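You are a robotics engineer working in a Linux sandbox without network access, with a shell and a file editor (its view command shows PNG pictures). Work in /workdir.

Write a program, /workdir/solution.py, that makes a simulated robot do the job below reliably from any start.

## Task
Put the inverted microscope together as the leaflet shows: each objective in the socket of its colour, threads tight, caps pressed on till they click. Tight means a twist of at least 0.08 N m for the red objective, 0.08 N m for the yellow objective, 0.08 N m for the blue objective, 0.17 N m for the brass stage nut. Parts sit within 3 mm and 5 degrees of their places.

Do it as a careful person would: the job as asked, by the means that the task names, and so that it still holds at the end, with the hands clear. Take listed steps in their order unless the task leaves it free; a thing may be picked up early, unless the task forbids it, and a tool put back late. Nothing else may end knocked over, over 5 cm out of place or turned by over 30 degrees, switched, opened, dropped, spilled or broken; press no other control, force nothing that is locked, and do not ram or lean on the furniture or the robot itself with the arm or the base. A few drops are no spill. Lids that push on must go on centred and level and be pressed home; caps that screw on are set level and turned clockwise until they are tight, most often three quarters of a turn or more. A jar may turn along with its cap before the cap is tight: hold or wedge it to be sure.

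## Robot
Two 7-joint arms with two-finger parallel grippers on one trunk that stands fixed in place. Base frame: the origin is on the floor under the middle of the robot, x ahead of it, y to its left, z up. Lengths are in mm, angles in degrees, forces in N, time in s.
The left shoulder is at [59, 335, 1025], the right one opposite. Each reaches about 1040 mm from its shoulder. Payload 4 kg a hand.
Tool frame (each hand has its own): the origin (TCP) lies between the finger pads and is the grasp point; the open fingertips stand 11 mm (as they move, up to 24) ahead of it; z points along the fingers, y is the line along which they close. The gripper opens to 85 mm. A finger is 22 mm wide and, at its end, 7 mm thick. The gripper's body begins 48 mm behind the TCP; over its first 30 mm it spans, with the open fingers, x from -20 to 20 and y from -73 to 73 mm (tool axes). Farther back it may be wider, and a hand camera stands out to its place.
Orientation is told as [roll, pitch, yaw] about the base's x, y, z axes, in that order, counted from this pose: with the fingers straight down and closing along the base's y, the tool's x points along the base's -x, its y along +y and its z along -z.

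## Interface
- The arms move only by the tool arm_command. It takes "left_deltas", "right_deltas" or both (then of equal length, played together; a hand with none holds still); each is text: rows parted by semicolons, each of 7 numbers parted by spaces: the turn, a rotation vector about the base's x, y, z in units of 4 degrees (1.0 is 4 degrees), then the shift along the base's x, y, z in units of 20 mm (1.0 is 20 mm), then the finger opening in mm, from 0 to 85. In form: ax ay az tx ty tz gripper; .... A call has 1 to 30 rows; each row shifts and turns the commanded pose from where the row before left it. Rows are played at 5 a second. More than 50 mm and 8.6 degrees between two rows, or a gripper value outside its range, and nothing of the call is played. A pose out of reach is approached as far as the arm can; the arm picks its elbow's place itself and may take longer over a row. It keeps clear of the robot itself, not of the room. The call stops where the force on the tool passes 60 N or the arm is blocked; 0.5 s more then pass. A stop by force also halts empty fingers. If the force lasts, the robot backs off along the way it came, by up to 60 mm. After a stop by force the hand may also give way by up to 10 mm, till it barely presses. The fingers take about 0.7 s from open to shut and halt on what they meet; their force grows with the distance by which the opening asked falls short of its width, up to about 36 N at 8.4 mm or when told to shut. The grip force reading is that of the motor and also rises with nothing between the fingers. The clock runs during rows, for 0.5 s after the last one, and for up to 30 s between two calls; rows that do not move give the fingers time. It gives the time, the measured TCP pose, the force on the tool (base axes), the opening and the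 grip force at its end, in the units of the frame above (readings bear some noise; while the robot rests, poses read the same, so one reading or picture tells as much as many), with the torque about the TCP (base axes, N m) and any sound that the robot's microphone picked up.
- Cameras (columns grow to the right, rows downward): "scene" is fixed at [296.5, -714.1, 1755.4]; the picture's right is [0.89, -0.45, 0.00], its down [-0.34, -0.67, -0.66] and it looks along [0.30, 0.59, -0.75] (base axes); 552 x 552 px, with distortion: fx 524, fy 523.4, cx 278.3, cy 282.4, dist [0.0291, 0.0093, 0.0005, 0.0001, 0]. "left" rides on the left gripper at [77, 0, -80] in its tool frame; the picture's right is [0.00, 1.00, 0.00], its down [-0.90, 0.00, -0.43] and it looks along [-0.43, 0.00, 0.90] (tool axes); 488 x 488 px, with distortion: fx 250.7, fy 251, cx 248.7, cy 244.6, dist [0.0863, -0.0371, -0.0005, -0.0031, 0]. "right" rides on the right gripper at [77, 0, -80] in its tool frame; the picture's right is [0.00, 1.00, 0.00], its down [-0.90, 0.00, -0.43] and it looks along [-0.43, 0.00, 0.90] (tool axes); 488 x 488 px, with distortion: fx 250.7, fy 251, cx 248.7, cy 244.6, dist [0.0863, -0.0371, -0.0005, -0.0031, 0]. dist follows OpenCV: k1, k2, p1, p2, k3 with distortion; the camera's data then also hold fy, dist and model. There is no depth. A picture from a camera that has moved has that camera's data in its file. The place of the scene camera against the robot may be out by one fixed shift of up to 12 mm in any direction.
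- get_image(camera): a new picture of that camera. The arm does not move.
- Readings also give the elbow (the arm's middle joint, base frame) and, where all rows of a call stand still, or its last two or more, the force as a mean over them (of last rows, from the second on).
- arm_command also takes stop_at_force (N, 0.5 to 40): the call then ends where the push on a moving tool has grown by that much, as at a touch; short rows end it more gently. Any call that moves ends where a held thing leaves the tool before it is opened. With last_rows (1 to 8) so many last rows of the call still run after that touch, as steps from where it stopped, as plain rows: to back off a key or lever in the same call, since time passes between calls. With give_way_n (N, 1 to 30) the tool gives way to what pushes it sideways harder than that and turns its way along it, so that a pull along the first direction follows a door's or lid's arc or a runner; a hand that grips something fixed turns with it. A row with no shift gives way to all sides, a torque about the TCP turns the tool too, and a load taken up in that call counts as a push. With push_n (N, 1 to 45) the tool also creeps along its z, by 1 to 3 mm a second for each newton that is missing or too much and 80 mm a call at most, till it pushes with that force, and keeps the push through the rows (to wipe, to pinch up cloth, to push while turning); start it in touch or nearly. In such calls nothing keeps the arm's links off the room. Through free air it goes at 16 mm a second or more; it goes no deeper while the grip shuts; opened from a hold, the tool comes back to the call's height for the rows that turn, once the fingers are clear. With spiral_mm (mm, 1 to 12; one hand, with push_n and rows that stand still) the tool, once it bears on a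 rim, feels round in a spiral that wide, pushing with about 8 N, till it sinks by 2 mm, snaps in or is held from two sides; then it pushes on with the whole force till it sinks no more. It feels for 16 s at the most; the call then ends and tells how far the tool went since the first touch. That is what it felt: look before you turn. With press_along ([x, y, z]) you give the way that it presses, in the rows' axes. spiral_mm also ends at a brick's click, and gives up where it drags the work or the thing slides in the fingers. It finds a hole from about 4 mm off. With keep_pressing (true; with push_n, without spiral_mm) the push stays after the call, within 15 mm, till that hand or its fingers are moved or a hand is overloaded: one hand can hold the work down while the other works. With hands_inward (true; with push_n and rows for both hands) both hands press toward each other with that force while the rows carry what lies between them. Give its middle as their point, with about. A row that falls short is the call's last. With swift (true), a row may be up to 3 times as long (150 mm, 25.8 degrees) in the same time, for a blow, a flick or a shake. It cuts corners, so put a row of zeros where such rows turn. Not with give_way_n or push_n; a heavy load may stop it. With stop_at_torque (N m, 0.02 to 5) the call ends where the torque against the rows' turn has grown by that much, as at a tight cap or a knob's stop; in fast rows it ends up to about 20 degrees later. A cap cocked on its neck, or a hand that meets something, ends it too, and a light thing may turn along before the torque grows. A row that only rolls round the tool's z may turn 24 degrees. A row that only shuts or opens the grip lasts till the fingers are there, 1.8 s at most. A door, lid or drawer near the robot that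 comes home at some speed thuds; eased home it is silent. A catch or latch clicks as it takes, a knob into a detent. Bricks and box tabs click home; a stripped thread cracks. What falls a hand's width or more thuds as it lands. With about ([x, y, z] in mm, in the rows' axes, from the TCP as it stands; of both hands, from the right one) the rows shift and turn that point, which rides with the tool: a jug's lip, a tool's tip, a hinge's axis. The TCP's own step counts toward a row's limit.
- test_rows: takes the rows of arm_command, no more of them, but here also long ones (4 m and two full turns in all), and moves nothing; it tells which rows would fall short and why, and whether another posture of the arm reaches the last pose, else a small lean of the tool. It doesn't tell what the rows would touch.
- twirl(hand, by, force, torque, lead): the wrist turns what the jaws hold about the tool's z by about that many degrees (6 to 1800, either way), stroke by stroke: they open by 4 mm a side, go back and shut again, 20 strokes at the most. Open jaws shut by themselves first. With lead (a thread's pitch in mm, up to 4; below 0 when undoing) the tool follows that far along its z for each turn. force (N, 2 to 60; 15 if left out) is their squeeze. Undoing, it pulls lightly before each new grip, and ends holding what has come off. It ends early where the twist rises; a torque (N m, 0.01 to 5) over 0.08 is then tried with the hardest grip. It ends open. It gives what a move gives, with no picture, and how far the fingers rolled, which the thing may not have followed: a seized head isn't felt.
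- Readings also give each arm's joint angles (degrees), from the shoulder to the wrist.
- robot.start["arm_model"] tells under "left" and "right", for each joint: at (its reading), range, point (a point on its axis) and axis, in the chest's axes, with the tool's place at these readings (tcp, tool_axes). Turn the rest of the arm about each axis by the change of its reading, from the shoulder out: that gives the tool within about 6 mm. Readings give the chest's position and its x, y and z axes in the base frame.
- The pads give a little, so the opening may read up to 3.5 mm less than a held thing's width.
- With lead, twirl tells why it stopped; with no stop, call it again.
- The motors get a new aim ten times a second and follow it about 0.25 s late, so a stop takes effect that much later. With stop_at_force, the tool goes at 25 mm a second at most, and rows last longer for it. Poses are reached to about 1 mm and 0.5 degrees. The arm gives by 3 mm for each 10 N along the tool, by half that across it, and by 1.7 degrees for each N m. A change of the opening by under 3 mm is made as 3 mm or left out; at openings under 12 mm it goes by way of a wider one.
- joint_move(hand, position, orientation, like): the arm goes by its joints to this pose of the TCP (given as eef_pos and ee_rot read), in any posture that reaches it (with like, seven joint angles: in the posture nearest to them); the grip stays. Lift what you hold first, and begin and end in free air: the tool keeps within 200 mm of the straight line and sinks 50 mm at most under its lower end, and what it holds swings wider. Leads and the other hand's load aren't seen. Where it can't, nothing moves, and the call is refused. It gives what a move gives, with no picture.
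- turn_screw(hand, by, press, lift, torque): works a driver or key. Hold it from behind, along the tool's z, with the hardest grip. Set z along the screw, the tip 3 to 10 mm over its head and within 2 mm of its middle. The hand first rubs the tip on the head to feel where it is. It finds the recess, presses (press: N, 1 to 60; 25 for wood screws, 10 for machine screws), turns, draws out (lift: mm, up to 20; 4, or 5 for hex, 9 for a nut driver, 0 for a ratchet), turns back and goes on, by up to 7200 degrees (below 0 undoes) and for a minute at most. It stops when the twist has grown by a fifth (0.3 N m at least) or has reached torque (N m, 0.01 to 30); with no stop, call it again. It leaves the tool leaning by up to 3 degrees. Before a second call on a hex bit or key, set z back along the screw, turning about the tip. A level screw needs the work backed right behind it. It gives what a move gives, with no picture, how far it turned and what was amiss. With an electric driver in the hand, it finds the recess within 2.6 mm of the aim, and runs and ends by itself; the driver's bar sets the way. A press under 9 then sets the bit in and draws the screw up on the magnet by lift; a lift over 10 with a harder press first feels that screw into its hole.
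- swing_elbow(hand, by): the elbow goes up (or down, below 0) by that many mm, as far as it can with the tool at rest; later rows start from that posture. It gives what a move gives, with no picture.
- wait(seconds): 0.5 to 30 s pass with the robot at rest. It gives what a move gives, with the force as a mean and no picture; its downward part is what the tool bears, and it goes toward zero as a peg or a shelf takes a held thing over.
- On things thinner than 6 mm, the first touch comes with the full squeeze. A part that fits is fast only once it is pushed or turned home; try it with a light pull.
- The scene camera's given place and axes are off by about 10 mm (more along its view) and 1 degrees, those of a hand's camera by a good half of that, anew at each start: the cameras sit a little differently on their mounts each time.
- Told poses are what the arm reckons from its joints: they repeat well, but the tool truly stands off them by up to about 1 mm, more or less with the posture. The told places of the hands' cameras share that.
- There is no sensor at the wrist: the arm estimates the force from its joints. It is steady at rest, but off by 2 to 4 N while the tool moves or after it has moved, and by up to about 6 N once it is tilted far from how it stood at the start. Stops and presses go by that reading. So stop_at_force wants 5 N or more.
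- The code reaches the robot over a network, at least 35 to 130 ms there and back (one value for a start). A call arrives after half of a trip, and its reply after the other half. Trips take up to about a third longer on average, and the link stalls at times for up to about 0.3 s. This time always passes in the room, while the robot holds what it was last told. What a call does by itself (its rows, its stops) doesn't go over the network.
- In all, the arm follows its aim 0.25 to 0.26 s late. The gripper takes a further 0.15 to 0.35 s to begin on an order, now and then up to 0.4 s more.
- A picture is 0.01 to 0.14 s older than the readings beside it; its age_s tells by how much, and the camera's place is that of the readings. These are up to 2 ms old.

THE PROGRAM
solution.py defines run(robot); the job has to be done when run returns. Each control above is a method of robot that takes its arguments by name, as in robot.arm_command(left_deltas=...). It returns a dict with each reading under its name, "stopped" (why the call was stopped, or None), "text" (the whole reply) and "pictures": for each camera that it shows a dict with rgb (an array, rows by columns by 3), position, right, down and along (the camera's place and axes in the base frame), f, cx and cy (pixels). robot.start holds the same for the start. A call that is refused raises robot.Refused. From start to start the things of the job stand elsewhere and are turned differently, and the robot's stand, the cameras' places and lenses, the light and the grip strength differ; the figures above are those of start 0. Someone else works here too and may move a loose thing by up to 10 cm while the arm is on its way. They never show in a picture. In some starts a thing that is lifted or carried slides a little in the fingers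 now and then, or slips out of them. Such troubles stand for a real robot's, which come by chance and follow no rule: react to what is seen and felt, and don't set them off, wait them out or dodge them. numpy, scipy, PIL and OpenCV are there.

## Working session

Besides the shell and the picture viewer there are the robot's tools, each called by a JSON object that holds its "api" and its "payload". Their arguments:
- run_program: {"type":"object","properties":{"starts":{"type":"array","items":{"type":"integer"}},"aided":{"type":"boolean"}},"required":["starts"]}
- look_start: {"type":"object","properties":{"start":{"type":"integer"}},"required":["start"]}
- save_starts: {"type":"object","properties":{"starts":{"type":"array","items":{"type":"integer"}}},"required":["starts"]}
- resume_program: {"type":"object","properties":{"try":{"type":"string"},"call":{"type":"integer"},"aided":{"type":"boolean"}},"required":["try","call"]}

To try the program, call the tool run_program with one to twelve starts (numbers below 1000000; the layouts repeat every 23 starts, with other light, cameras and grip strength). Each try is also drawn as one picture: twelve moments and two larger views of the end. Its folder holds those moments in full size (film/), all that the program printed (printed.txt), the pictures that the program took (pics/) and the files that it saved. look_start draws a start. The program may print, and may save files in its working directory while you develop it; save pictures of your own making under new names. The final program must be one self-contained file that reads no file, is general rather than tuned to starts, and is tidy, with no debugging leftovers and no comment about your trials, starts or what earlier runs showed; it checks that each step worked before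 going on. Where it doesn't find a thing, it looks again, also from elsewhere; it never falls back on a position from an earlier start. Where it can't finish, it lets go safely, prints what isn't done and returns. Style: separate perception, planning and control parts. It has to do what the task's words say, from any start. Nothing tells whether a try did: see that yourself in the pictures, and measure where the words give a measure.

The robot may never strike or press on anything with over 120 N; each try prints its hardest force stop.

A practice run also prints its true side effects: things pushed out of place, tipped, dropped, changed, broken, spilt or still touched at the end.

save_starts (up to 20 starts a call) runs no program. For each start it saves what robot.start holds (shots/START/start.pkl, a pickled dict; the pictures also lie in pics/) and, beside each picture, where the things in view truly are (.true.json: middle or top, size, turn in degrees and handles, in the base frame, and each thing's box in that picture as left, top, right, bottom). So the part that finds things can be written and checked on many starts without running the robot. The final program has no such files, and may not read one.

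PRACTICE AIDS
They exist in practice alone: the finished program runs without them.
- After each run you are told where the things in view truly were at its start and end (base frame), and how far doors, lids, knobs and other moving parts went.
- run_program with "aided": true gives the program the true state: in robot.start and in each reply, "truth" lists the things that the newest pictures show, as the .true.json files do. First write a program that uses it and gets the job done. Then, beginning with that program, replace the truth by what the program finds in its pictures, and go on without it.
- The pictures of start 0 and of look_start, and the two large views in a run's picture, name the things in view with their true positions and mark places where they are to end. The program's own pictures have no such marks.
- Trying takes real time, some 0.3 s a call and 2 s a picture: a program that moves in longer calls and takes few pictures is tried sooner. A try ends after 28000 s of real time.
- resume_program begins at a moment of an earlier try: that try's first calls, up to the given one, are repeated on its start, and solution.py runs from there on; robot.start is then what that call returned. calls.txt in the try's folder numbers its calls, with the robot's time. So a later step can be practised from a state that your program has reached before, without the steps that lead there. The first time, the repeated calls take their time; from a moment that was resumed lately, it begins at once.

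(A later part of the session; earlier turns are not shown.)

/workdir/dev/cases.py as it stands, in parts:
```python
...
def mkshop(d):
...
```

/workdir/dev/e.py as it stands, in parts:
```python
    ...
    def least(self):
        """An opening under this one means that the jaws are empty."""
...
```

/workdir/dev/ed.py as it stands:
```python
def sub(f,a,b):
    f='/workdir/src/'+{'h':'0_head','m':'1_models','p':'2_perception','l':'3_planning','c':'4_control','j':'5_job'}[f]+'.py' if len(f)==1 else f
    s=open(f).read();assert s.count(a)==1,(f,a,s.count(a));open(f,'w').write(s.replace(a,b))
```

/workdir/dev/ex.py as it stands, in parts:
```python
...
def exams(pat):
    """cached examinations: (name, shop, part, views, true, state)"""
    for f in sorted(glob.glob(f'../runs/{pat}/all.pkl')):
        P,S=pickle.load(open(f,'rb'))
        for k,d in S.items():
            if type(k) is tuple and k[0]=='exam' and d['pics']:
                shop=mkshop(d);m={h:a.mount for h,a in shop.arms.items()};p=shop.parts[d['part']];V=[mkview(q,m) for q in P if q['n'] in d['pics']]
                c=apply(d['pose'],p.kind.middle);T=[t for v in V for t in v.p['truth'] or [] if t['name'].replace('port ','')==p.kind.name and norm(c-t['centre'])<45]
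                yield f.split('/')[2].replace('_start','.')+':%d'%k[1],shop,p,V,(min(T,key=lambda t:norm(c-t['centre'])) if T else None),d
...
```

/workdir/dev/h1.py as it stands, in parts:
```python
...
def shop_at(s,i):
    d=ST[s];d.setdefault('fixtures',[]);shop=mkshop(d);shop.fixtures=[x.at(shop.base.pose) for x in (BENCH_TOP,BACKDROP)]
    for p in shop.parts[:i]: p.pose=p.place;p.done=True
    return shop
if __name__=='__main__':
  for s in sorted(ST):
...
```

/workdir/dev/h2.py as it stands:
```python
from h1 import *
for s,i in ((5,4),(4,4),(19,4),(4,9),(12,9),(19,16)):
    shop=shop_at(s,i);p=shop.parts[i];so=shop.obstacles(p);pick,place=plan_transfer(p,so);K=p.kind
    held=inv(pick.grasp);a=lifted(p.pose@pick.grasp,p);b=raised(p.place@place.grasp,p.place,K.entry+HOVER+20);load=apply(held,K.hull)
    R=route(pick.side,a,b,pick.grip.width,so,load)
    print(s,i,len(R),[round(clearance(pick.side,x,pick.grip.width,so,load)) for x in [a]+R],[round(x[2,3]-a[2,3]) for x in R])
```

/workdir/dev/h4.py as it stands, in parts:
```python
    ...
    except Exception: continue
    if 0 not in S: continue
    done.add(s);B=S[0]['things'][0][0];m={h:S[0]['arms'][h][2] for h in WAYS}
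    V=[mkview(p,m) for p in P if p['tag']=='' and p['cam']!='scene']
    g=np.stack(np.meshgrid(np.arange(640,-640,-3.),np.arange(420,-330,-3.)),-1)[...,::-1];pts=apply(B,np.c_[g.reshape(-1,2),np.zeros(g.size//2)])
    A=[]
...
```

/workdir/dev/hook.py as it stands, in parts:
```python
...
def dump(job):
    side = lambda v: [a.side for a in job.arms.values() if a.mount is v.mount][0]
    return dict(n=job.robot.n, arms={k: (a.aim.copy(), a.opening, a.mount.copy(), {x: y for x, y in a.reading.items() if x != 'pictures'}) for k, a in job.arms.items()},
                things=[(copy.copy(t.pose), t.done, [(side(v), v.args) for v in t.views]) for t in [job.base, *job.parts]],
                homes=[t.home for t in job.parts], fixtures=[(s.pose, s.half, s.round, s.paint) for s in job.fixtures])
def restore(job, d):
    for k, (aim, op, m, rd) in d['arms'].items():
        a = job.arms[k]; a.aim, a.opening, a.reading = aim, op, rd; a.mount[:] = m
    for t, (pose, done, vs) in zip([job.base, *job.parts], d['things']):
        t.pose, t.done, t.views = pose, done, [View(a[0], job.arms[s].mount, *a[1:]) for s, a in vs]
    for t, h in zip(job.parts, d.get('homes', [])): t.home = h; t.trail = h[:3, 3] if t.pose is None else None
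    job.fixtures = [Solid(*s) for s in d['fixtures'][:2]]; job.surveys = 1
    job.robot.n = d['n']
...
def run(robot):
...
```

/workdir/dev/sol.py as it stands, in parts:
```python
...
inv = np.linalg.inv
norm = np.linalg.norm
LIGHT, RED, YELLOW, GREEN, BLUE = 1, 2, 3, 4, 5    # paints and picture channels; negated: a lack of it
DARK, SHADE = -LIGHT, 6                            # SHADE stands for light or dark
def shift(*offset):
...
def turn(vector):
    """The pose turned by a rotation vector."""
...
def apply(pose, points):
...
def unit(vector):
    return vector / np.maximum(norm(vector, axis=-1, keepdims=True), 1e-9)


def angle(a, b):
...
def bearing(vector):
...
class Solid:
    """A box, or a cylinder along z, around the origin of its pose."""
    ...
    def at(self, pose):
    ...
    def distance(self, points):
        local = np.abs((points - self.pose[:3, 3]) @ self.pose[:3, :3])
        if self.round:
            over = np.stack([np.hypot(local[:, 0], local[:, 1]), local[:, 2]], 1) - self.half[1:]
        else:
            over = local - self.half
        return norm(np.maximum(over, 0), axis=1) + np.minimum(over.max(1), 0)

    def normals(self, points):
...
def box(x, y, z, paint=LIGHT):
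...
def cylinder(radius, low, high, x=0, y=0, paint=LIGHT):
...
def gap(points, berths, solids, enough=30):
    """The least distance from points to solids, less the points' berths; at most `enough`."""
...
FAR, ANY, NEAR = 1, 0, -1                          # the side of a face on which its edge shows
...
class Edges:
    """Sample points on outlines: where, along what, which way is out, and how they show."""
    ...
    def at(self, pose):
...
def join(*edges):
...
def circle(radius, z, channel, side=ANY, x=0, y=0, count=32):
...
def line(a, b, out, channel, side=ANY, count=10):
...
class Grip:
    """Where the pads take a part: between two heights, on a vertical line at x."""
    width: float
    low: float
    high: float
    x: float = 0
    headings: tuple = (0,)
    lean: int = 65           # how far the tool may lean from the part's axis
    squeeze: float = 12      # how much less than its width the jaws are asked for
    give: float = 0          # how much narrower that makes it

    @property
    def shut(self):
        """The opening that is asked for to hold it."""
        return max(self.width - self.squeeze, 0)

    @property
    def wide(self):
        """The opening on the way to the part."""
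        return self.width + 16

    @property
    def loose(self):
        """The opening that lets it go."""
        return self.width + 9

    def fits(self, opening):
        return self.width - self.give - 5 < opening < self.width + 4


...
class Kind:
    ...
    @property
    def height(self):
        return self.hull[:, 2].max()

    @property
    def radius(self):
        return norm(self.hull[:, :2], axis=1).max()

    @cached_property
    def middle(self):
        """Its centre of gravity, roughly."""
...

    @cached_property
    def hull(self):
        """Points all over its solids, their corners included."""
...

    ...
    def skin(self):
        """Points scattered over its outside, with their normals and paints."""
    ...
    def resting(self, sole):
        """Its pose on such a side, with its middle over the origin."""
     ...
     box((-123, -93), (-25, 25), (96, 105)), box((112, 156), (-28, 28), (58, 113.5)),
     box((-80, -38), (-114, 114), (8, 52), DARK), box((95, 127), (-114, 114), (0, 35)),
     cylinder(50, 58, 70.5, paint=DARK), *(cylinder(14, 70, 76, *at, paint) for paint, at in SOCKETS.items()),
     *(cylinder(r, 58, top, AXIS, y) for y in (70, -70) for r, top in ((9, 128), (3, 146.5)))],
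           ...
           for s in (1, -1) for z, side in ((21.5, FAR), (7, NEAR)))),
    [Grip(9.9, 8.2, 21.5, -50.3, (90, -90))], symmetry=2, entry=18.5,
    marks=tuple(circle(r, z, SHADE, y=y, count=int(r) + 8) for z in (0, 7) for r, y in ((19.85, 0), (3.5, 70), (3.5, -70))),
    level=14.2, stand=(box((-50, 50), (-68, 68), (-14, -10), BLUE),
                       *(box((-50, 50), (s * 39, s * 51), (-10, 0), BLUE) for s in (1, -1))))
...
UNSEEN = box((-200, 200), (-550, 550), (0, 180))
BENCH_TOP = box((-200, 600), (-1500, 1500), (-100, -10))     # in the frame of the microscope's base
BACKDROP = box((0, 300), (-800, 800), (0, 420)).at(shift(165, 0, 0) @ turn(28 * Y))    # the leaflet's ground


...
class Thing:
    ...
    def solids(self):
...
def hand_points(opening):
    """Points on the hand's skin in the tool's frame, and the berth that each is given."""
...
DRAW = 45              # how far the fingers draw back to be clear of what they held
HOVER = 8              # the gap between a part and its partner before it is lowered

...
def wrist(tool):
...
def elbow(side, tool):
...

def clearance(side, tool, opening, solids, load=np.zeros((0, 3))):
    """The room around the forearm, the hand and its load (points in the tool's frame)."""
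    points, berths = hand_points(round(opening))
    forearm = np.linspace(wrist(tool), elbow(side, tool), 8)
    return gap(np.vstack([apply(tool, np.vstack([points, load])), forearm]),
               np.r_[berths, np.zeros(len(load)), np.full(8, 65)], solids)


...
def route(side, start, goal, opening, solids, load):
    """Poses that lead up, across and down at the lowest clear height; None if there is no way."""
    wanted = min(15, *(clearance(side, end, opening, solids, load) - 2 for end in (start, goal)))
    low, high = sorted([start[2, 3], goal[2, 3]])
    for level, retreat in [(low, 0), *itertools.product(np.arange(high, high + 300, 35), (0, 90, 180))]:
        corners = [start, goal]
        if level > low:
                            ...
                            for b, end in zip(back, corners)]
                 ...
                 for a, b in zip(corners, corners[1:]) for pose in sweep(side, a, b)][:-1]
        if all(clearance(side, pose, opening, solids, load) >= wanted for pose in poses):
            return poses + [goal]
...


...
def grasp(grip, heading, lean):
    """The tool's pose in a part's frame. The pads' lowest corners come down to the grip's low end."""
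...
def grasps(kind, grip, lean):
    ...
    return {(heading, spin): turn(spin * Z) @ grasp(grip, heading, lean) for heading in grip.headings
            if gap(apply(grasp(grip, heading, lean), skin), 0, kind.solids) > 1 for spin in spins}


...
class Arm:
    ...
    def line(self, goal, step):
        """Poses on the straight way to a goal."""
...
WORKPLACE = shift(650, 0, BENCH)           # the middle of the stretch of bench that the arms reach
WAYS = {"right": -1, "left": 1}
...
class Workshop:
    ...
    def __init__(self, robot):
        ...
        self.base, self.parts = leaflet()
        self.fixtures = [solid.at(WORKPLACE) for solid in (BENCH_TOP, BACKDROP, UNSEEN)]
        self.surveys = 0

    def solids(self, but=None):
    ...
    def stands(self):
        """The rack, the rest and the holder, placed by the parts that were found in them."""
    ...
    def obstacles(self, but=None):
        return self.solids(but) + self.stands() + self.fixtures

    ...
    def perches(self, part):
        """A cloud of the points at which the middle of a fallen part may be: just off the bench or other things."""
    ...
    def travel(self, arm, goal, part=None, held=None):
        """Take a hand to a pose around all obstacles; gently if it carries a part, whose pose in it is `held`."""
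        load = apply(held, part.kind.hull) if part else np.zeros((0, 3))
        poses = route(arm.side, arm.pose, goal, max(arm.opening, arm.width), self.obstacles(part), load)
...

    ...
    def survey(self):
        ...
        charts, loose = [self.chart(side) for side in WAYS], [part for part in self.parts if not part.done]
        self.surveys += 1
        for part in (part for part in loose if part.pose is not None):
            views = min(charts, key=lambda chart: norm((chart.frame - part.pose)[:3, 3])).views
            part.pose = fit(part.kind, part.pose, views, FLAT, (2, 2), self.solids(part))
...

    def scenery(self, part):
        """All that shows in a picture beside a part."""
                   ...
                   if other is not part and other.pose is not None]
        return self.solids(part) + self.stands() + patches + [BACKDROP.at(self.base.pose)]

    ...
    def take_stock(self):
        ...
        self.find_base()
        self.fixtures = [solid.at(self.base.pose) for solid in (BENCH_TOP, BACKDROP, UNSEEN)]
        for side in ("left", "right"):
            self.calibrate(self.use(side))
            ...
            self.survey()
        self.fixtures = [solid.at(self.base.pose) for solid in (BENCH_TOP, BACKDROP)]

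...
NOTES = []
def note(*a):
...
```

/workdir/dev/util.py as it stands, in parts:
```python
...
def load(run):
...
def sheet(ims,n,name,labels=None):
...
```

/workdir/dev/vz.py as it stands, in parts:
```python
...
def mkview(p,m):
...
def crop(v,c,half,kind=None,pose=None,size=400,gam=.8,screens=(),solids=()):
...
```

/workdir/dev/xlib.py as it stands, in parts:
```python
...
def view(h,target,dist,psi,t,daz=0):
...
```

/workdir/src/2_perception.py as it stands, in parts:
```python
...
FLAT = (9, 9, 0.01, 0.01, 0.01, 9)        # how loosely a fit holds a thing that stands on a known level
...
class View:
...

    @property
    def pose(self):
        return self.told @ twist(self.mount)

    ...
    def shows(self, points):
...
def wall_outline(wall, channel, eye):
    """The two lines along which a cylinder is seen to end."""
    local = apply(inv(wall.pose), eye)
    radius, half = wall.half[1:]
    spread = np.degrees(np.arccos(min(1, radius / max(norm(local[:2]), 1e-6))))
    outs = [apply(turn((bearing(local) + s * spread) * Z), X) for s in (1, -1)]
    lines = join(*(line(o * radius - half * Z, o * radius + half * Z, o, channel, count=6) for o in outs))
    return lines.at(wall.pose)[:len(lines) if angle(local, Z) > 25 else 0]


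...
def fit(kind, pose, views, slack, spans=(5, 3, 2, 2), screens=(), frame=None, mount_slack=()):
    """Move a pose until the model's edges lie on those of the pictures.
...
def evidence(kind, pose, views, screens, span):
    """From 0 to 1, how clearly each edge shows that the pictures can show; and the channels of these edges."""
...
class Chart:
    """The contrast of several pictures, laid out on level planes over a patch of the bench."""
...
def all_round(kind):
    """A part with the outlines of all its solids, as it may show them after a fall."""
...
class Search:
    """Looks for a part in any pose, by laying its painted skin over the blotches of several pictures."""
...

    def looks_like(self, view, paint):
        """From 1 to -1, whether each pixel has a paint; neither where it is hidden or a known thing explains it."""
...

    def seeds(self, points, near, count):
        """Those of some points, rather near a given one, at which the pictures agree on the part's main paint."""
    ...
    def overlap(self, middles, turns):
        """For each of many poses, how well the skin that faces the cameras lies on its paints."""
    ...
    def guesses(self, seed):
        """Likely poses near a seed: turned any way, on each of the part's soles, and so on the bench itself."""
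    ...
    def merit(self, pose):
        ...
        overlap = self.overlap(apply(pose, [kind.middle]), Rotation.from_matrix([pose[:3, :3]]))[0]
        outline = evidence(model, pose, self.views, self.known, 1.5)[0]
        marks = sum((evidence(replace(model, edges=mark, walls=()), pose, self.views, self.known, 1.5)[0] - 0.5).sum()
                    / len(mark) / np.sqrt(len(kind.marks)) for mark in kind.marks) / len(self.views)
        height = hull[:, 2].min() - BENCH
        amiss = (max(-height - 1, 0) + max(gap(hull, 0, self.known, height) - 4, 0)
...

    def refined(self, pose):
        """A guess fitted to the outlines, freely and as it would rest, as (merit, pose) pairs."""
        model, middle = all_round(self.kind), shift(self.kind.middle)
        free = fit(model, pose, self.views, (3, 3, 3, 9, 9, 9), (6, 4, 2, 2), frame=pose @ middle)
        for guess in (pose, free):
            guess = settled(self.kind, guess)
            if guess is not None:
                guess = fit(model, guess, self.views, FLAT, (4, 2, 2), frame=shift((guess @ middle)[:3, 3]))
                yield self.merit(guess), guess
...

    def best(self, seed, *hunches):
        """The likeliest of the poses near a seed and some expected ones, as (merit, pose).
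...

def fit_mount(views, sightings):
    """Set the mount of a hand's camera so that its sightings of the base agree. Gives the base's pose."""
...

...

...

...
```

View /workdir/v/a.png

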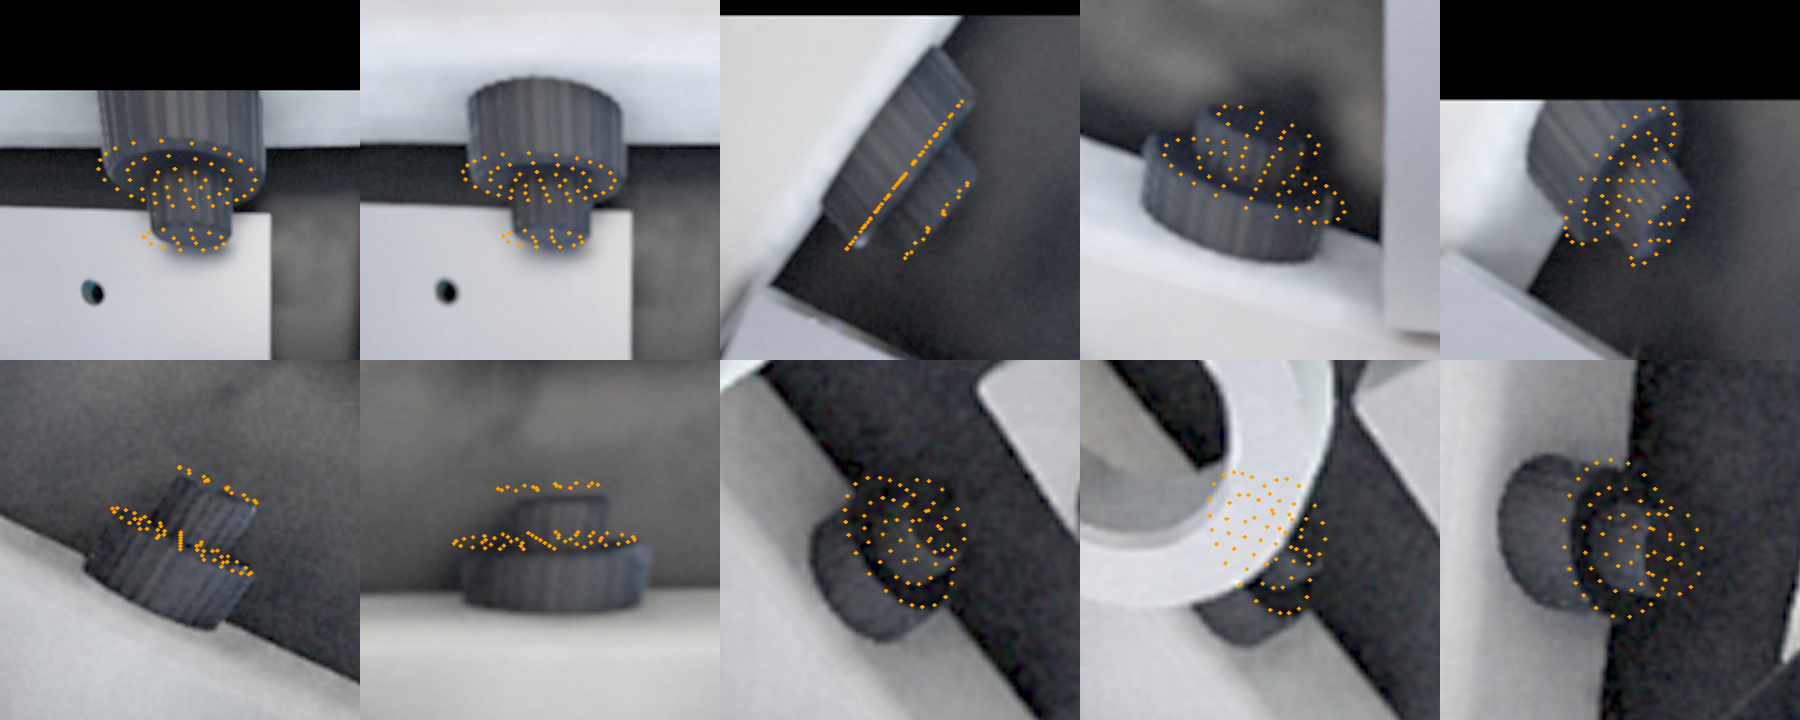

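```bash
cd /workdir/dev && sed -i "s/    if 0 not in S: continue/    if 0 not in S or not any(p['tag']=='' for p in P): continue/; s/g.size\/\/2/g.shape[0]*g.shape[1]/" h4.py && python h4.py 2>&1 | tail -4
```

```text
/workdir/dev/h4.py:15: RuntimeWarning: All-NaN slice encountered
  im=np.nan_to_num(np.nanmedian(A,0)).reshape(*g.shape[:2],3);im=(255*(im/255)**.7).astype('uint8')
```

View /workdir/v/a.png

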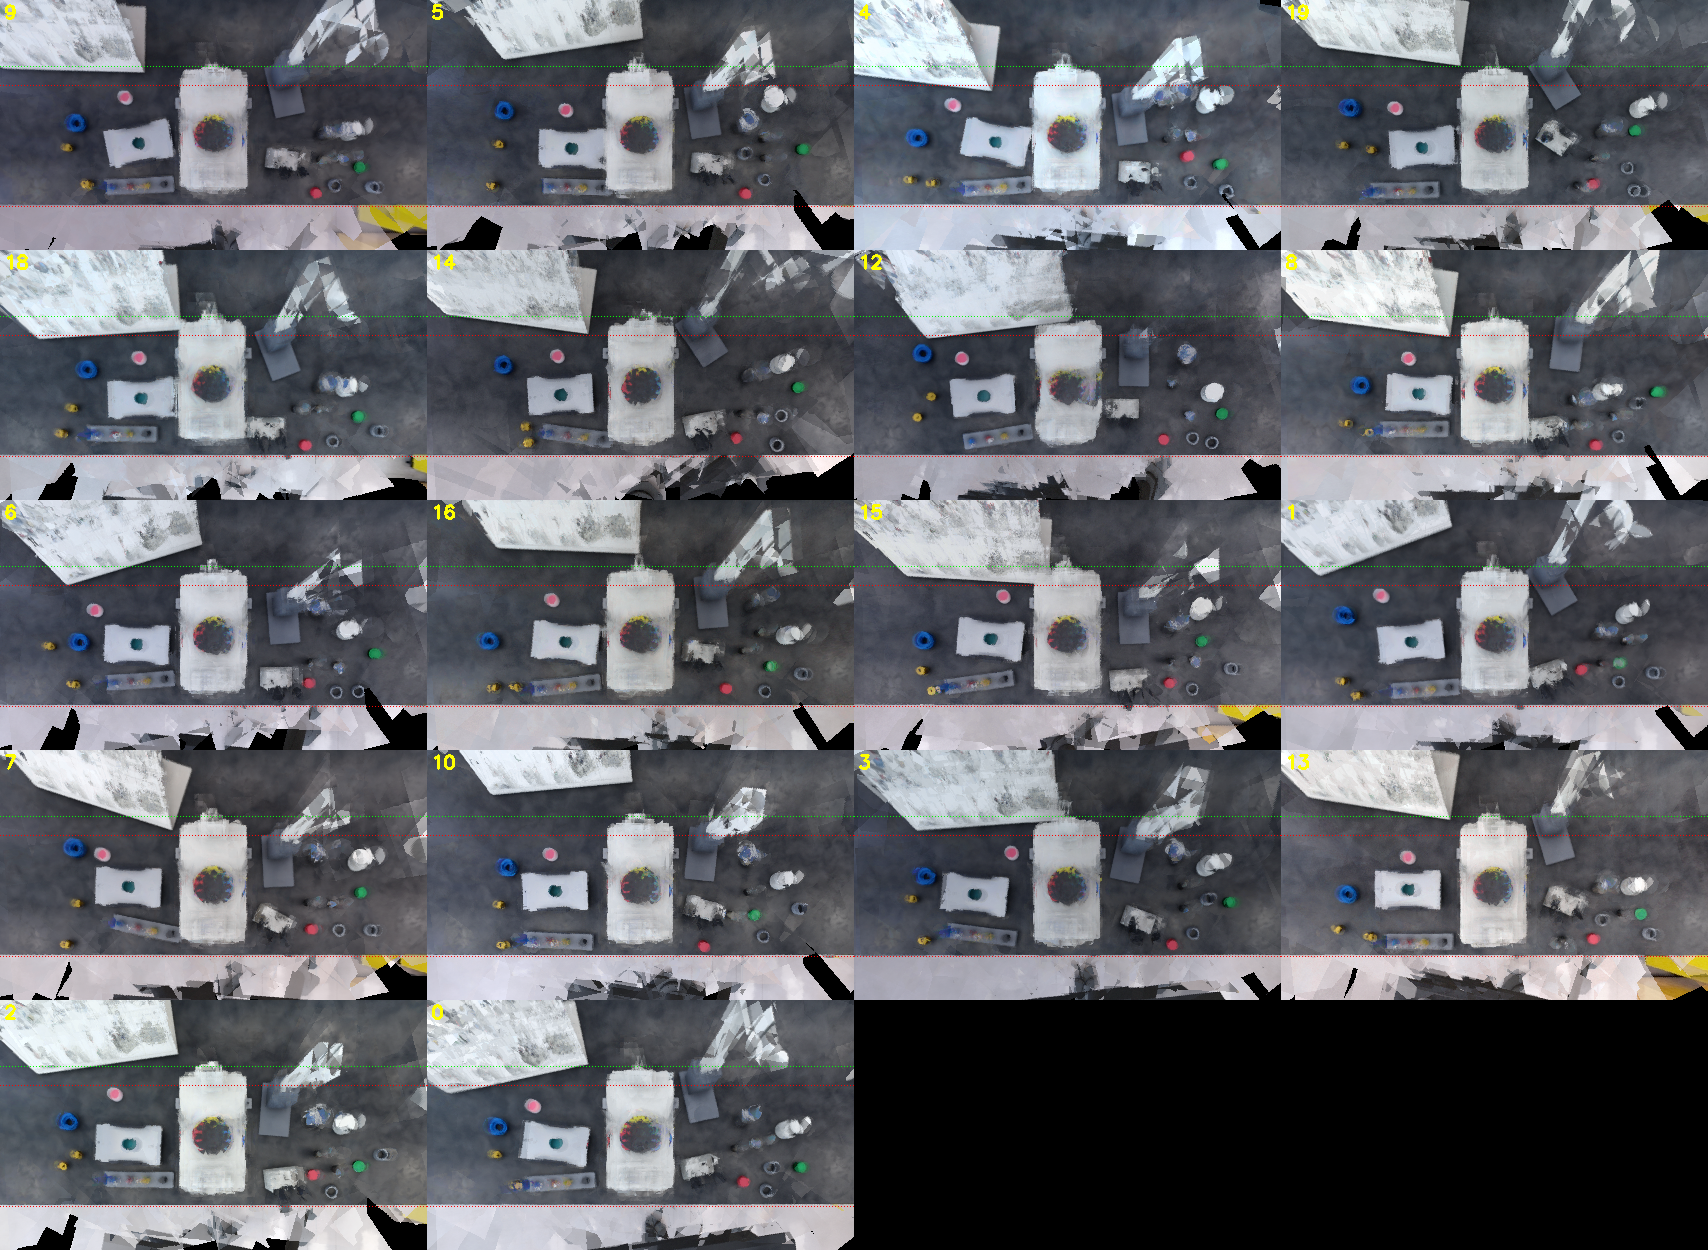

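```bash
cd /workdir/dev && python - <<'E'
from ed import sub
# knobs
sub('m',"""     box((-80, -38), (-114, 114), (8, 52), DARK), box((95, 127), (-114, 114), (0, 35)),
""","""     *(cylinder(r, -y, y, paint=DARK).at(shift(-60, 0, 35) @ turn(90 * X)) for r, y in ((22, 100), (12, 113))),
     box((95, 127), (-114, 114), (0, 35)),
""")
# plate grip
sub('m',"""    give: float = 0          # how much narrower that makes it
""","""    give: float = 0          # how much narrower that makes it
    through: bool = False    # whether one finger goes through a hole in it
""")
sub('m',"""    [Grip(9.9, 8.2, 21.5, -50.3, (90, -90))], symmetry=2, entry=18.5,
    marks=tuple(circle(r, z, SHADE, y=y, count=int(r) + 8) for z in (0, 7) for r, y in ((19.85, 0), (3.5, 70), (3.5, -70))),
""","""    [Grip(38.8, -6, 21.5, -35.6, (90, -90), 15, through=True), Grip(9.9, 8.2, 21.5, -50.3, (90, -90))],
    marks=tuple(circle(r, z, SHADE, y=y, count=int(r) + 8)
                for z in (0, 7) for r, y in ((19.85, 0), (3.5, 70), (3.5, -70))),
    symmetry=2, entry=18.5,
""")
sub('m',"""BACKDROP = box((0, 300), (-800, 800), (0, 420)).at(shift(165, 0, 0) @ turn(28 * Y))    # the leaflet's ground
""","""EASEL = box((0, 300), (-380, 380), (0, 420)).at(turn(28 * Y))    # the leaflet, from the middle of its lower edge
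EASEL_AT = shift(140, 300, 0)                                # as near to the base as it may stand
""")
sub('p','''def fit_mount(''','''def spot_easel(views, base):
    """The pose of the leaflet's easel, found by its bright lower edge; as near as it may stand if that is unclear."""
    chart = Chart(views, base @ EASEL_AT @ shift(100, 0, 0), (220, 200), 2.5)
    edge, headings, row = line(-200 * Y, 200 * Y, -X, LIGHT, count=100), np.arange(-30, 31), chart.shape[0] // 2
    votes = np.array([chart.votes(edge.at(turn(heading * Z)))[row] for heading in headings])
    heading, column = np.unravel_index(votes.argmax(), votes.shape)
    note("easel", votes.max(), chart.grid[row, column], headings[heading])
    if votes.max() < 0.3 * len(edge):
        return base @ EASEL_AT
    return chart.frame @ shift(*chart.grid[row, column], 0) @ turn(headings[heading] * Z)


def fit_mount(''')
sub('l',"""            if gap(apply(grasp(grip, heading, lean), skin), 0, kind.solids) > 1 for spin in spins}""",
"""            if grip.through or gap(apply(grasp(grip, heading, lean), skin), 0, kind.solids) > 1 for spin in spins}""")
sub('l','''def clearance(side, tool, opening, solids, load=np.zeros((0, 3))):
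    """The room around the forearm, the hand and its load (points in the tool's frame)."""
    points, berths = hand_points(round(opening))
    forearm = np.linspace(wrist(tool), elbow(side, tool), 8)
    return gap(np.vstack([apply(tool, np.vstack([points, load])), forearm]),
               np.r_[berths, np.zeros(len(load)), np.full(8, 65)], solids)
''','''def limb(side, tool, opening, load=NO_LOAD):
    """Points on the forearm, the hand and its load (given in the tool's frame), and their berths."""
    points, berths = hand_points(round(opening))
    forearm = np.linspace(wrist(tool), elbow(side, tool), 8)
    return (np.vstack([apply(tool, np.vstack([points, load])), forearm]),
            np.r_[berths, np.zeros(len(load)), np.full(8, 65)])


def clearance(side, tool, opening, solids):
    return gap(*limb(side, tool, opening), solids)
''')
sub('l',"HOVER = 8 ","NO_LOAD = np.zeros((0, 3))\nBERTH = 15             # the room that a route leaves to each thing, unless it begins or ends nearer to it\nHOVER = 8 ")
sub('l','''    """Poses that lead up, across and down at the lowest clear height; None if there is no way."""
    wanted = min(15, *(clearance(side, end, opening, solids, load) - 2 for end in (start, goal)))
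    low, high = sorted([start[2, 3], goal[2, 3]])
    for level, retreat in [(low, 0), *itertools.product(np.arange(high, high + 300, 35), (0, 90, 180))]:
''','''    """Poses that lead up, across and down at the lowest clear height, or an empty hand straight; or None."""
    ends = [limb(side, end, opening, load) for end in (start, goal)]
    wanted = [min(gap(*end, [solid], BERTH + 2) for end in ends) - 2 for solid in solids]

    def clear(pose):
        body = limb(side, pose, opening, load)
        return all(gap(*body, [solid], room) == room for solid, room in zip(solids, wanted))

    low, high = sorted([start[2, 3], goal[2, 3]])
    straight = [] if len(load) else [(low, 0)]
    for level, retreat in [*straight, *itertools.product(np.arange(high, high + 300, 35), (0, 90, 180))]:
''')
sub('l',"        if all(clearance(side, pose, opening, solids, load) >= wanted for pose in poses):","        if all(map(clear, poses)):")
sub('j',"if part else np.zeros((0, 3))","if part else NO_LOAD")
E
cat > h5.py <<'E'
from cases import *
done=set();SV={}
for f in sorted(glob.glob('../runs/0[12]*/all.pkl'))[::-1]:
    s=int(f.split('start')[1].split('/')[0])
    if s in done: continue
    try: P,S=pickle.load(open(f,'rb'))
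    except Exception: continue
    if 0 not in S or not any(p['tag']=='' for p in P): continue
    done.add(s);B=S[0]['things'][0][0];m={h:S[0]['arms'][h][2] for h in WAYS}
    V=[mkview(p,m) for p in P if p['tag']=='' and p['cam']=='left'][-4:]
    spot_easel(V,B);print(s,NOTES[-1],end=';')
E
./mk.sh >/dev/null; python h5.py
```

```text
9    easel 62.47 [-35.   0.] -2;5    easel 67.96 [17.5  0. ] 9;4    easel 62.13 [-82.5   0. ] -7;19    easel 79.91 [10.  0.] -8;18    easel 83.21 [-70.   0.] 4;14    easel 77.12 [-50.   0.] -8;12    easel 73.85 [-70.   0.] 7;8    easel 81.50 [-57.5   0. ] -7;6    easel 78.36 [-32.5   0. ] 17;16    easel 71.39 [30.  0.] -2;15    easel 81.17 [-57.5   0. ] -3;1    easel 80.03 [37.5  0. ] 21;7    easel 80.81 [-2.5  0. ] -18;10    easel 76.89 [60.  0.] 5;3    easel 78.87 [-50.   0.] 4;13    easel 82.14 [-2.5  0. ] -9;2    easel 80.97 [-10.   0.] 8;0    easel 78.73 [-42.5   0. ] 12;
```

```bash
cd /workdir/dev && python - <<'E'
from ed import sub
sub('j',"""        self.fixtures = [solid.at(WORKPLACE) for solid in (BENCH_TOP, BACKDROP, UNSEEN)]
""","""        self.fixtures = [solid.at(WORKPLACE) for solid in (BENCH_TOP, UNSEEN)]
        self.easel = WORKPLACE @ EASEL_AT
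""")
sub('j',"return self.solids(but) + self.stands() + self.fixtures","return self.solids(but) + self.stands() + self.fixtures + [EASEL.at(self.easel)]")
sub('j',"patches + [BACKDROP.at(self.base.pose)]","patches + [EASEL.at(self.easel)]")
sub('j',"""        self.fixtures = [solid.at(self.base.pose) for solid in (BENCH_TOP, BACKDROP, UNSEEN)]
""","""        self.fixtures = [solid.at(self.base.pose) for solid in (BENCH_TOP, UNSEEN)]
        self.easel = self.base.pose @ EASEL_AT
""")
sub('j',"        self.fixtures = [solid.at(self.base.pose) for solid in (BENCH_TOP, BACKDROP)]","        self.fixtures = [BENCH_TOP.at(self.base.pose)]")
sub('j',"""        self.surveys += 1
""","""        self.surveys += 1
        self.easel = spot_easel(charts[-1].views, self.base.pose)
""")
sub('hook.py',"homes=[t.home for t in job.parts],","homes=[t.home for t in job.parts], easel=job.easel,")
sub('hook.py',"job.fixtures = [Solid(*s) for s in d['fixtures'][:2]];","job.fixtures = [BENCH_TOP.at(job.base.pose)]; job.easel = d.get('easel', job.base.pose @ shift(205, 300, 0));")
sub('h1.py',";shop.fixtures=[x.at(shop.base.pose) for x in (BENCH_TOP,BACKDROP)]","")
E
./mk.sh >/dev/null; python h2.py; cat > tr.py <<'E'
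from ex import *
def traces(pat):
    for f in sorted(glob.glob(f'../runs/{pat}/all.pkl')):
        P,S=pickle.load(open(f,'rb'))
        for k,d in S.items():
            if type(k) is tuple and k[0]=='trace':
                shop=mkshop(d);m={h:a.mount for h,a in shop.arms.items()};p=shop.parts[d['part']];p.trail=d['trail'];V=[mkview(q,m) for q in P if q['n'] in d['pics']]
                T=[t for v in V for t in v.p['truth'] or [] if t['name'].replace('port ','')==p.kind.name and all(o is p or o.pose is None or o.kind is not p.kind or norm((o.pose[:3,3]-t['centre'])[:2])>8 for o in shop.parts)]
                yield f.split('/')[2].replace('_start','.')+':%d'%k[1],shop,p,V,(T[0] if T else None),d
if __name__=='__main__':
    import cProfile,pstats
    n,shop,p,V,t,d=next(traces(sys.argv[1]))
    def go():
        s=Search(p.kind,V,shop.scenery(p))
        for seed in s.seeds(shop.perches(p),p.trail,2): print(seed,s.best(seed)[0],t)
    cProfile.run('go()','/tmp/pr');pstats.Stats('/tmp/pr').sort_stats('cumtime').print_stats(22)
E
python tr.py 021_start19 | cut -c1-130 | grep -v '^$'
```

```text
[485.4  382.17 916.96] 0.49528866915117437 {'name': 'yellow objective', 'centre': [484.0, 378.0, 927.0], 'size': [24.0, 24.0, 41.0
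[590.32 504.58 925.97] 0.403168075889176 {'name': 'yellow objective', 'centre': [484.0, 378.0, 927.0], 'size': [24.0, 24.0, 41.0],
Mon Jan  4 07:59:34 2027    /tmp/pr
         8119261 function calls (8085994 primitive calls) in 31.843 seconds
   Ordered by: cumulative time
   List reduced from 344 to 22 due to restriction <22>
   ncalls  tottime  percall  cumtime  percall filename:lineno(function)
        1    0.000    0.000   32.018   32.018 {built-in method builtins.exec}
        1    0.001    0.001   32.018   32.018 <string>:1(<module>)
        1    0.000    0.000   32.016   32.016 /workdir/dev/tr.py:13(go)
        2    0.000    0.000   29.216   14.608 /workdir/dev/sol.py:884(best)
      141    0.004    0.000   26.473    0.188 /workdir/dev/sol.py:873(refined)
     3312    0.957    0.000   21.574    0.007 /workdir/dev/sol.py:590(visible_edges)
       91    0.153    0.002   16.256    0.179 /workdir/dev/sol.py:628(fit)
    66564    4.820    0.000   15.508    0.000 /workdir/dev/sol.py:100(distance)
   474012   12.053    0.000   12.053    0.000 {method 'reduce' of 'numpy.ufunc' objects}
       91    0.018    0.000   10.177    0.112 /workdir/dev/sol.py:861(merit)
       91    0.033    0.000    9.557    0.105 /workdir/dev/sol.py:666(evidence)
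   168733    0.079    0.000    6.951    0.000 {method 'max' of 'numpy.ndarray' objects}
    34656    2.032    0.000    4.147    0.000 /workdir/dev/sol.py:539(project)
    16560    0.033    0.000    3.235    0.000 /workdir/dev/sol.py:593(<genexpr>)
    13248    0.268    0.000    3.151    0.000 /workdir/dev/sol.py:580(wall_outline)
      289    0.365    0.001    2.847    0.010 /workdir/dev/sol.py:824(overlap)
       50    0.007    0.000    2.742    0.055 /workdir/dev/sol.py:851(guesses)
       18    0.032    0.002    2.730    0.152 /workdir/dev/sol.py:840(climb)
        1    0.078    0.078    2.534    2.534 /workdir/dev/sol.py:1545(perches)
    50960    0.068    0.000    2.308    0.000 /workdir/dev/sol.py:245(radius)Traceback (most recent call last):
  File "/workdir/dev/h2.py", line 6, in <module>
    print(s,i,len(R),[round(clearance(pick.side,x,pick.grip.width,so,load)) for x in [a]+R],[round(x[2,3]-a[2,3]) for x in R])
                            ~~~~~~~~~^^^^^^^^^^^^^^^^^^^^^^^^^^^^^^^^^^^^^
TypeError: clearance() takes 4 positional arguments but 5 were given
```

```bash
cd /workdir/dev && python - <<'E'
from ed import sub
sub('h',"""        local = np.abs((points - self.pose[:3, 3]) @ self.pose[:3, :3])
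        if self.round:
            over = np.stack([np.hypot(local[:, 0], local[:, 1]), local[:, 2]], 1) - self.half[1:]
        else:
            over = local - self.half
        return norm(np.maximum(over, 0), axis=1) + np.minimum(over.max(1), 0)
""","""        local = np.abs(self.pose[:3, :3].T @ points.T - (self.pose[:3, 3] @ self.pose[:3, :3])[:, None])
        if self.round:
            local[1], local[0] = np.sqrt(local[0] ** 2 + local[1] ** 2), 0
        over = local - self.half[:, None]
        return np.sqrt((np.maximum(over, 0) ** 2).sum(0)) + np.minimum(over.max(0), 0)
""")
sub('m',"    @property\n    def height","    @cached_property\n    def height")
sub('m',"    @property\n    def radius","    @cached_property\n    def radius")
sub('h',"    return vector / np.maximum(norm(vector, axis=-1, keepdims=True), 1e-9)","    return vector / np.sqrt(np.square(vector) @ np.ones(np.shape(vector)[-1]) + 1e-18)[..., None]")
sub('p','''    local = apply(inv(wall.pose), eye)
    radius, half = wall.half[1:]
    spread = np.degrees(np.arccos(min(1, radius / max(norm(local[:2]), 1e-6))))
    outs = [apply(turn((bearing(local) + s * spread) * Z), X) for s in (1, -1)]
    lines = join(*(line(o * radius - half * Z, o * radius + half * Z, o, channel, count=6) for o in outs))
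    return lines.at(wall.pose)[:len(lines) if angle(local, Z) > 25 else 0]
''','''    x, y, z = apply(inv(wall.pose), eye)
    (radius, half), count = wall.half[1:], 6 * (np.hypot(x, y) > 0.47 * z)
    angles = np.arctan2(y, x) + np.repeat([1, -1], count) * np.arccos(radius / max(np.hypot(x, y), radius))
    out = np.outer(np.cos(angles), X) + np.outer(np.sin(angles), Y)
    points = radius * out + np.outer(np.tile(np.linspace(-0.8, 0.8, count), 2), half * Z)
    return Edges(points, 0 * out + Z, out, np.full(2 * count, channel), np.full(2 * count, ANY)).at(wall.pose)
''')
sub('p','''        model, middle = all_round(self.kind), shift(self.kind.middle)
        free = fit(model, pose, self.views, (3, 3, 3, 9, 9, 9), (6, 4, 2, 2), frame=pose @ middle)
''','''        model, middle, views = all_round(self.kind), shift(self.kind.middle), self.showing(pose)
        free = fit(model, pose, views, (3, 3, 3, 9, 9, 9), (6, 4, 2, 2), frame=pose @ middle)
''')
sub('p',"guess = fit(model, guess, self.views, FLAT,","guess = fit(model, guess, views, FLAT,")
sub('p','''    def looks_like(''','''    def showing(self, pose):
        """The pictures that have some of the part in them; one at least."""
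        return [view for view in self.views if view.shows(apply(pose, self.kind.skin[0][::20])).any()] or self.views[:1]

    def looks_like(''')
sub('p','''        outline = evidence(model, pose, self.views, self.known, 1.5)[0]
        marks = sum((evidence(replace(model, edges=mark, walls=()), pose, self.views, self.known, 1.5)[0] - 0.5).sum()
                    / len(mark) / np.sqrt(len(kind.marks)) for mark in kind.marks) / len(self.views)
''','''        views = self.showing(pose)
        outline = evidence(model, pose, views, self.known, 1.5)[0]
        marks = sum((evidence(replace(model, edges=mark, walls=()), pose, views, self.known, 1.5)[0] - 0.5).sum()
                    / len(mark) / np.sqrt(len(kind.marks)) for mark in kind.marks) / len(views)
''')
sub('h2.py',"clearance(pick.side,x,pick.grip.width,so,load)","gap(*limb(pick.side,x,pick.grip.width,load),so)")
E
./mk.sh >/dev/null; python h2.py; python tr.py 021_start19 | cut -c1-130 | grep -v '^$' | head -20
cat > h6.py <<'E'
from ex import *
for n,shop,p,V,t,d in exams('021_start4'):
    if n.endswith(':435'):
        K=p.kind;s=Search(K,V,shop.scenery(p));print(t,[(x.round(),) for x in K.soles],K.middle,s.girth)
        best=[]
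        for sole in K.soles:
            if sole[0]>20 and abs(sole[2])<1:
                for h in range(0,360,15):
                    q=turn(h*Z)@K.resting(sole);c=apply(q,(K.hull.max(0)+K.hull.min(0))/2);q=shift(*(t['centre']-c)[:2],0)@q
                    best+=list(s.refined(q))
        m,q=max(best,key=lambda b:b[0]);ov=lambda q:s.overlap(apply(q,[K.middle]),Rotation.from_matrix([q[:3,:3]]))[0]
        print(m,ov(q),apply(q,K.middle),apply(p.pose,K.middle),[round(float(ov(g)),2) for g in s.guesses(apply(p.pose,K.middle))])
        ims=[]
        for v,l in zip(V,s.likeness):
            ims.append(crop(v,t['centre'],70,all_round(K),q,size=300))
        for k in range(len(s.paints)):
          for v,l in zip(V,s.likeness):
            v.p=dict(v.p,rgb=np.repeat(((l[k]+1)*127).astype('uint8')[...,None],3,2));ims.append(crop(v,t['centre'],70,size=300,gam=1))
        sheet(ims,5,'a');break
E
python h6.py
```

```text
5 4 13 [-8, 10, 25, 25, 30, 30, 28, 29, 29, 28, 28, 28, 29, 29] [27, 55, 82, 109, 136, 136, 136, 136, 136, 136, 136, 136, 136]
4 4 14 [8, 20, 26, 26, 30, 30, 29, 29, 28, 29, 28, 28, 28, 29, 29] [27, 55, 82, 109, 136, 136, 136, 136, 136, 136, 136, 136, 136, 136]
19 4 14 [-1, 15, 30, 30, 30, 30, 30, 28, 29, 28, 29, 29, 28, 29, 29] [27, 55, 82, 109, 136, 136, 136, 136, 136, 136, 136, 136, 136, 136]
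4 9 11 [5, 12, 18, 24, 30, 30, 30, 29, 27, 27, 27, 27] [27, 55, 82, 82, 82, 82, 82, 82, 82, 82, 82]
12 9 12 [-2, 7, 14, 19, 19, 29, 30, 30, 30, 30, 30, 30, 27] [29, 58, 88, 117, 117, 117, 117, 117, 117, 117, 99, 82]
19 16 20 [30, 30, 30, 30, 30, 30, 30, 30, 30, 30, 30, 30, 30, 30, 30, 30, 30, 30, 28, 28, 28] [25, 49, 74, 99, 123, 148, 173, 198, 222, 247, 247, 247, 247, 247, 247, 247, 247, 247, 247, 247]
[485.4  382.17 916.96] 0.49349706330322296 {'name': 'yellow objective', 'centre': [484.0, 378.0, 927.0], 'size': [24.0, 24.0, 41.0
[590.32 504.58 925.97] 0.4031680758892359 {'name': 'yellow objective', 'centre': [484.0, 378.0, 927.0], 'size': [24.0, 24.0, 41.0]
Mon Jan  4 08:00:01 2027    /tmp/pr
         3101607 function calls (3091091 primitive calls) in 9.785 seconds
   Ordered by: cumulative time
   List reduced from 345 to 22 due to restriction <22>
   ncalls  tottime  percall  cumtime  percall filename:lineno(function)
        1    0.000    0.000    9.813    9.813 {built-in method builtins.exec}
        1    0.001    0.001    9.812    9.812 <string>:1(<module>)
        1    0.000    0.000    9.811    9.811 /workdir/dev/tr.py:13(go)
        2    0.000    0.000    8.694    4.347 /workdir/dev/sol.py:888(best)
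      141    0.002    0.000    6.199    0.044 /workdir/dev/sol.py:877(refined)
       91    0.100    0.001    4.012    0.044 /workdir/dev/sol.py:627(fit)
     1656    0.400    0.000    3.301    0.002 /workdir/dev/sol.py:589(visible_edges)
    20116    1.484    0.000    2.785    0.000 /workdir/dev/sol.py:538(project)
      289    0.356    0.001    2.580    0.009 /workdir/dev/sol.py:827(overlap)
       50    0.005    0.000    2.493    0.050 /workdir/dev/sol.py:854(guesses)
       18    0.037    0.002    2.484    0.138 /workdir/dev/sol.py:843(climb)
    33030    1.836    0.000    2.195    0.000 /workdir/dev/sol.py:100(distance)
       91    0.013    0.000    2.106    0.023 /workdir/dev/sol.py:864(merit)
{'name': 'binocular head', 'centre': [638.0, -101.0, 946.0], 'size': [96.0, 87.0, 81.0], 'yaw': -122.0, 'tilt': 90, 'foot_top_z': [900.0, 992.0]} [(array([-29.,  -0., -14.]),), (array([-36.,   0.,  43.]),), (array([ -0., -48.,  -0.]),), (array([  0.,   0., -31.]),), (array([ 0., 48., -0.]),), (array([  9., -47.,  25.]),), (array([ 9., 47., 25.]),), (array([12.,  0., 37.]),), (array([35., -0., -0.]),)] [-7.34  0.   31.01] 85.79066664678467
-10.700959106996244 -29.912078638860347 [ 645.31 -109.37   35.34] [596.86 -80.2  932.09] [0.2, 0.2, 0.15, 0.13, 0.14, 0.16, 0.18, 0.21, 0.12, 0.3, 0.21, 0.11, 0.01, -0.12, -0.08, -0.08, 0.18, 0.31, 0.26, 0.12, 0.2, 0.2, 0.19, 0.22, 0.12, 0.23, 0.23, 0.23, 0.07, 0.17, 0.17, 0.16, 0.2, 0.12, 0.12, 0.12, 0.09, 0.08, 0.05, 0.04, 0.31, 0.31, 0.32, 0.33]
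```

View /workdir/v/a.png

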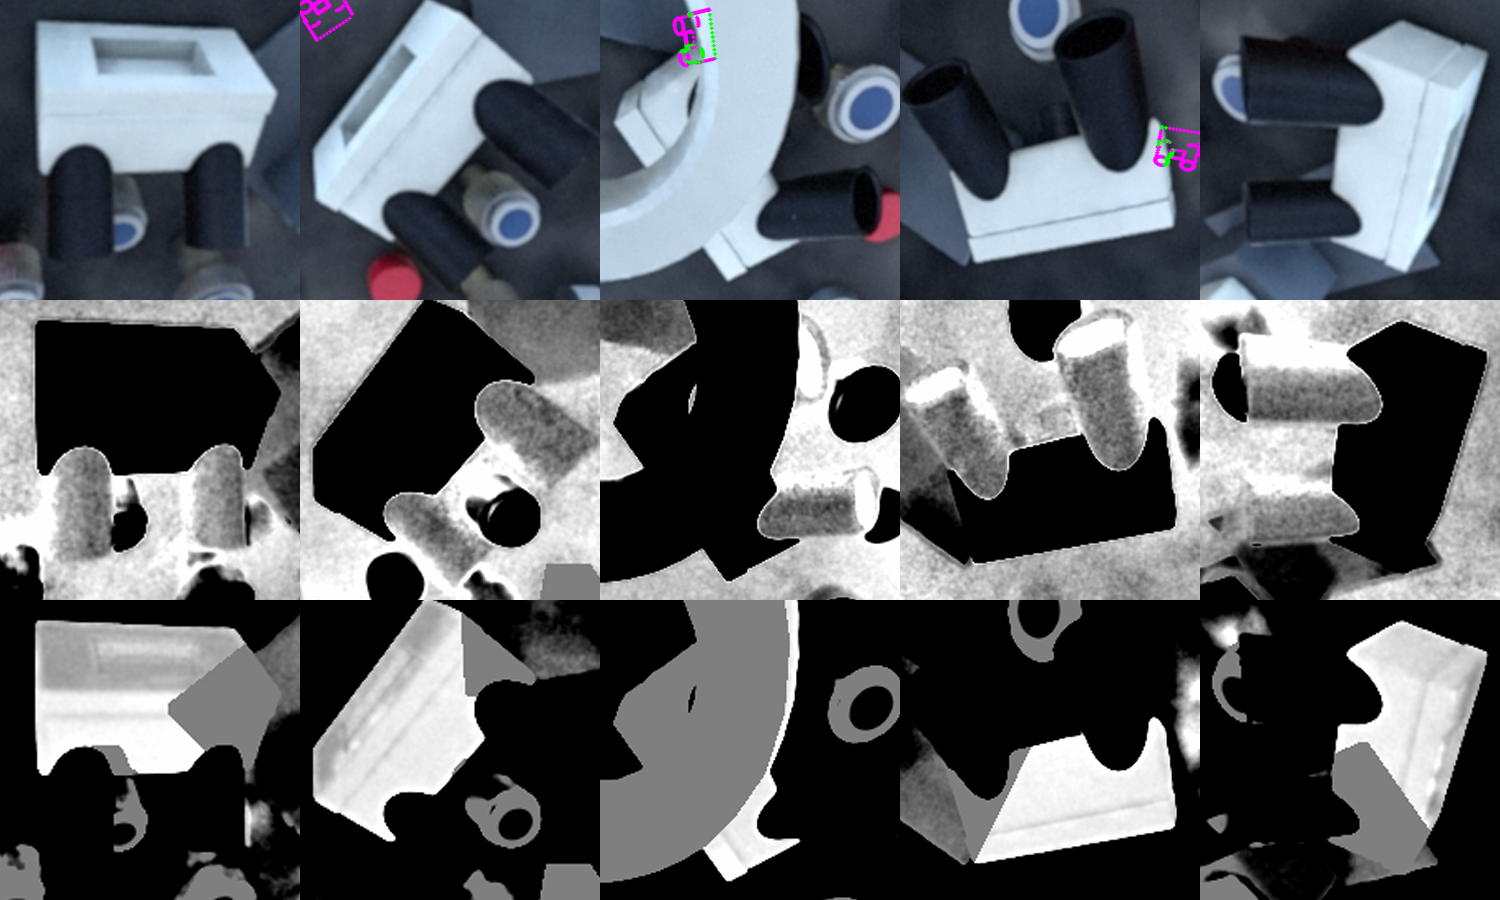

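```bash
cd /workdir/dev && sed -i "s/\[:2\],0)@q/[:2],900)@q/" h6.py && sed -i "s/^        ims=\[\]/        print([(round(m,2),round(tilt(x)),round(norm((x-q)[:3,3])),round(angle(x[:3,2],q[:3,2]))) for g in list(s.guesses(apply(p.pose,K.middle)))[-4:] for m,x in s.refined(g)]);ims=[]/; s/for k in range(len(s.paints))/for k in ()/" h6.py && python h6.py | tail -2 | sed 's/np.float64//g' | cut -c1-500
```

```text
0.48006799958121565 0.22695539725224223 [628.1  -96.54 938.67] [596.86 -80.2  932.09] [0.2, 0.2, 0.15, 0.13, 0.14, 0.16, 0.18, 0.21, 0.12, 0.3, 0.21, 0.11, 0.01, -0.12, -0.08, -0.08, 0.18, 0.31, 0.26, 0.12, 0.2, 0.2, 0.19, 0.22, 0.12, 0.23, 0.23, 0.23, 0.07, 0.17, 0.17, 0.16, 0.2, 0.12, 0.12, 0.12, 0.09, 0.08, 0.05, 0.04, 0.31, 0.31, 0.32, 0.33]
[((-0.09), 97, 19, 168), ((0.1), 90, 17, 60), ((0.1), 90, 17, 59), ((0.04), 92, 17, 59), ((0.1), 90, 15, 62), ((0.11), 90, 11, 64), ((0.03), 89, 13, 62), ((0.1), 90, 38, 166), ((0.1), 90, 38, 166), ((-0.01), 90, 37, 167)]
```

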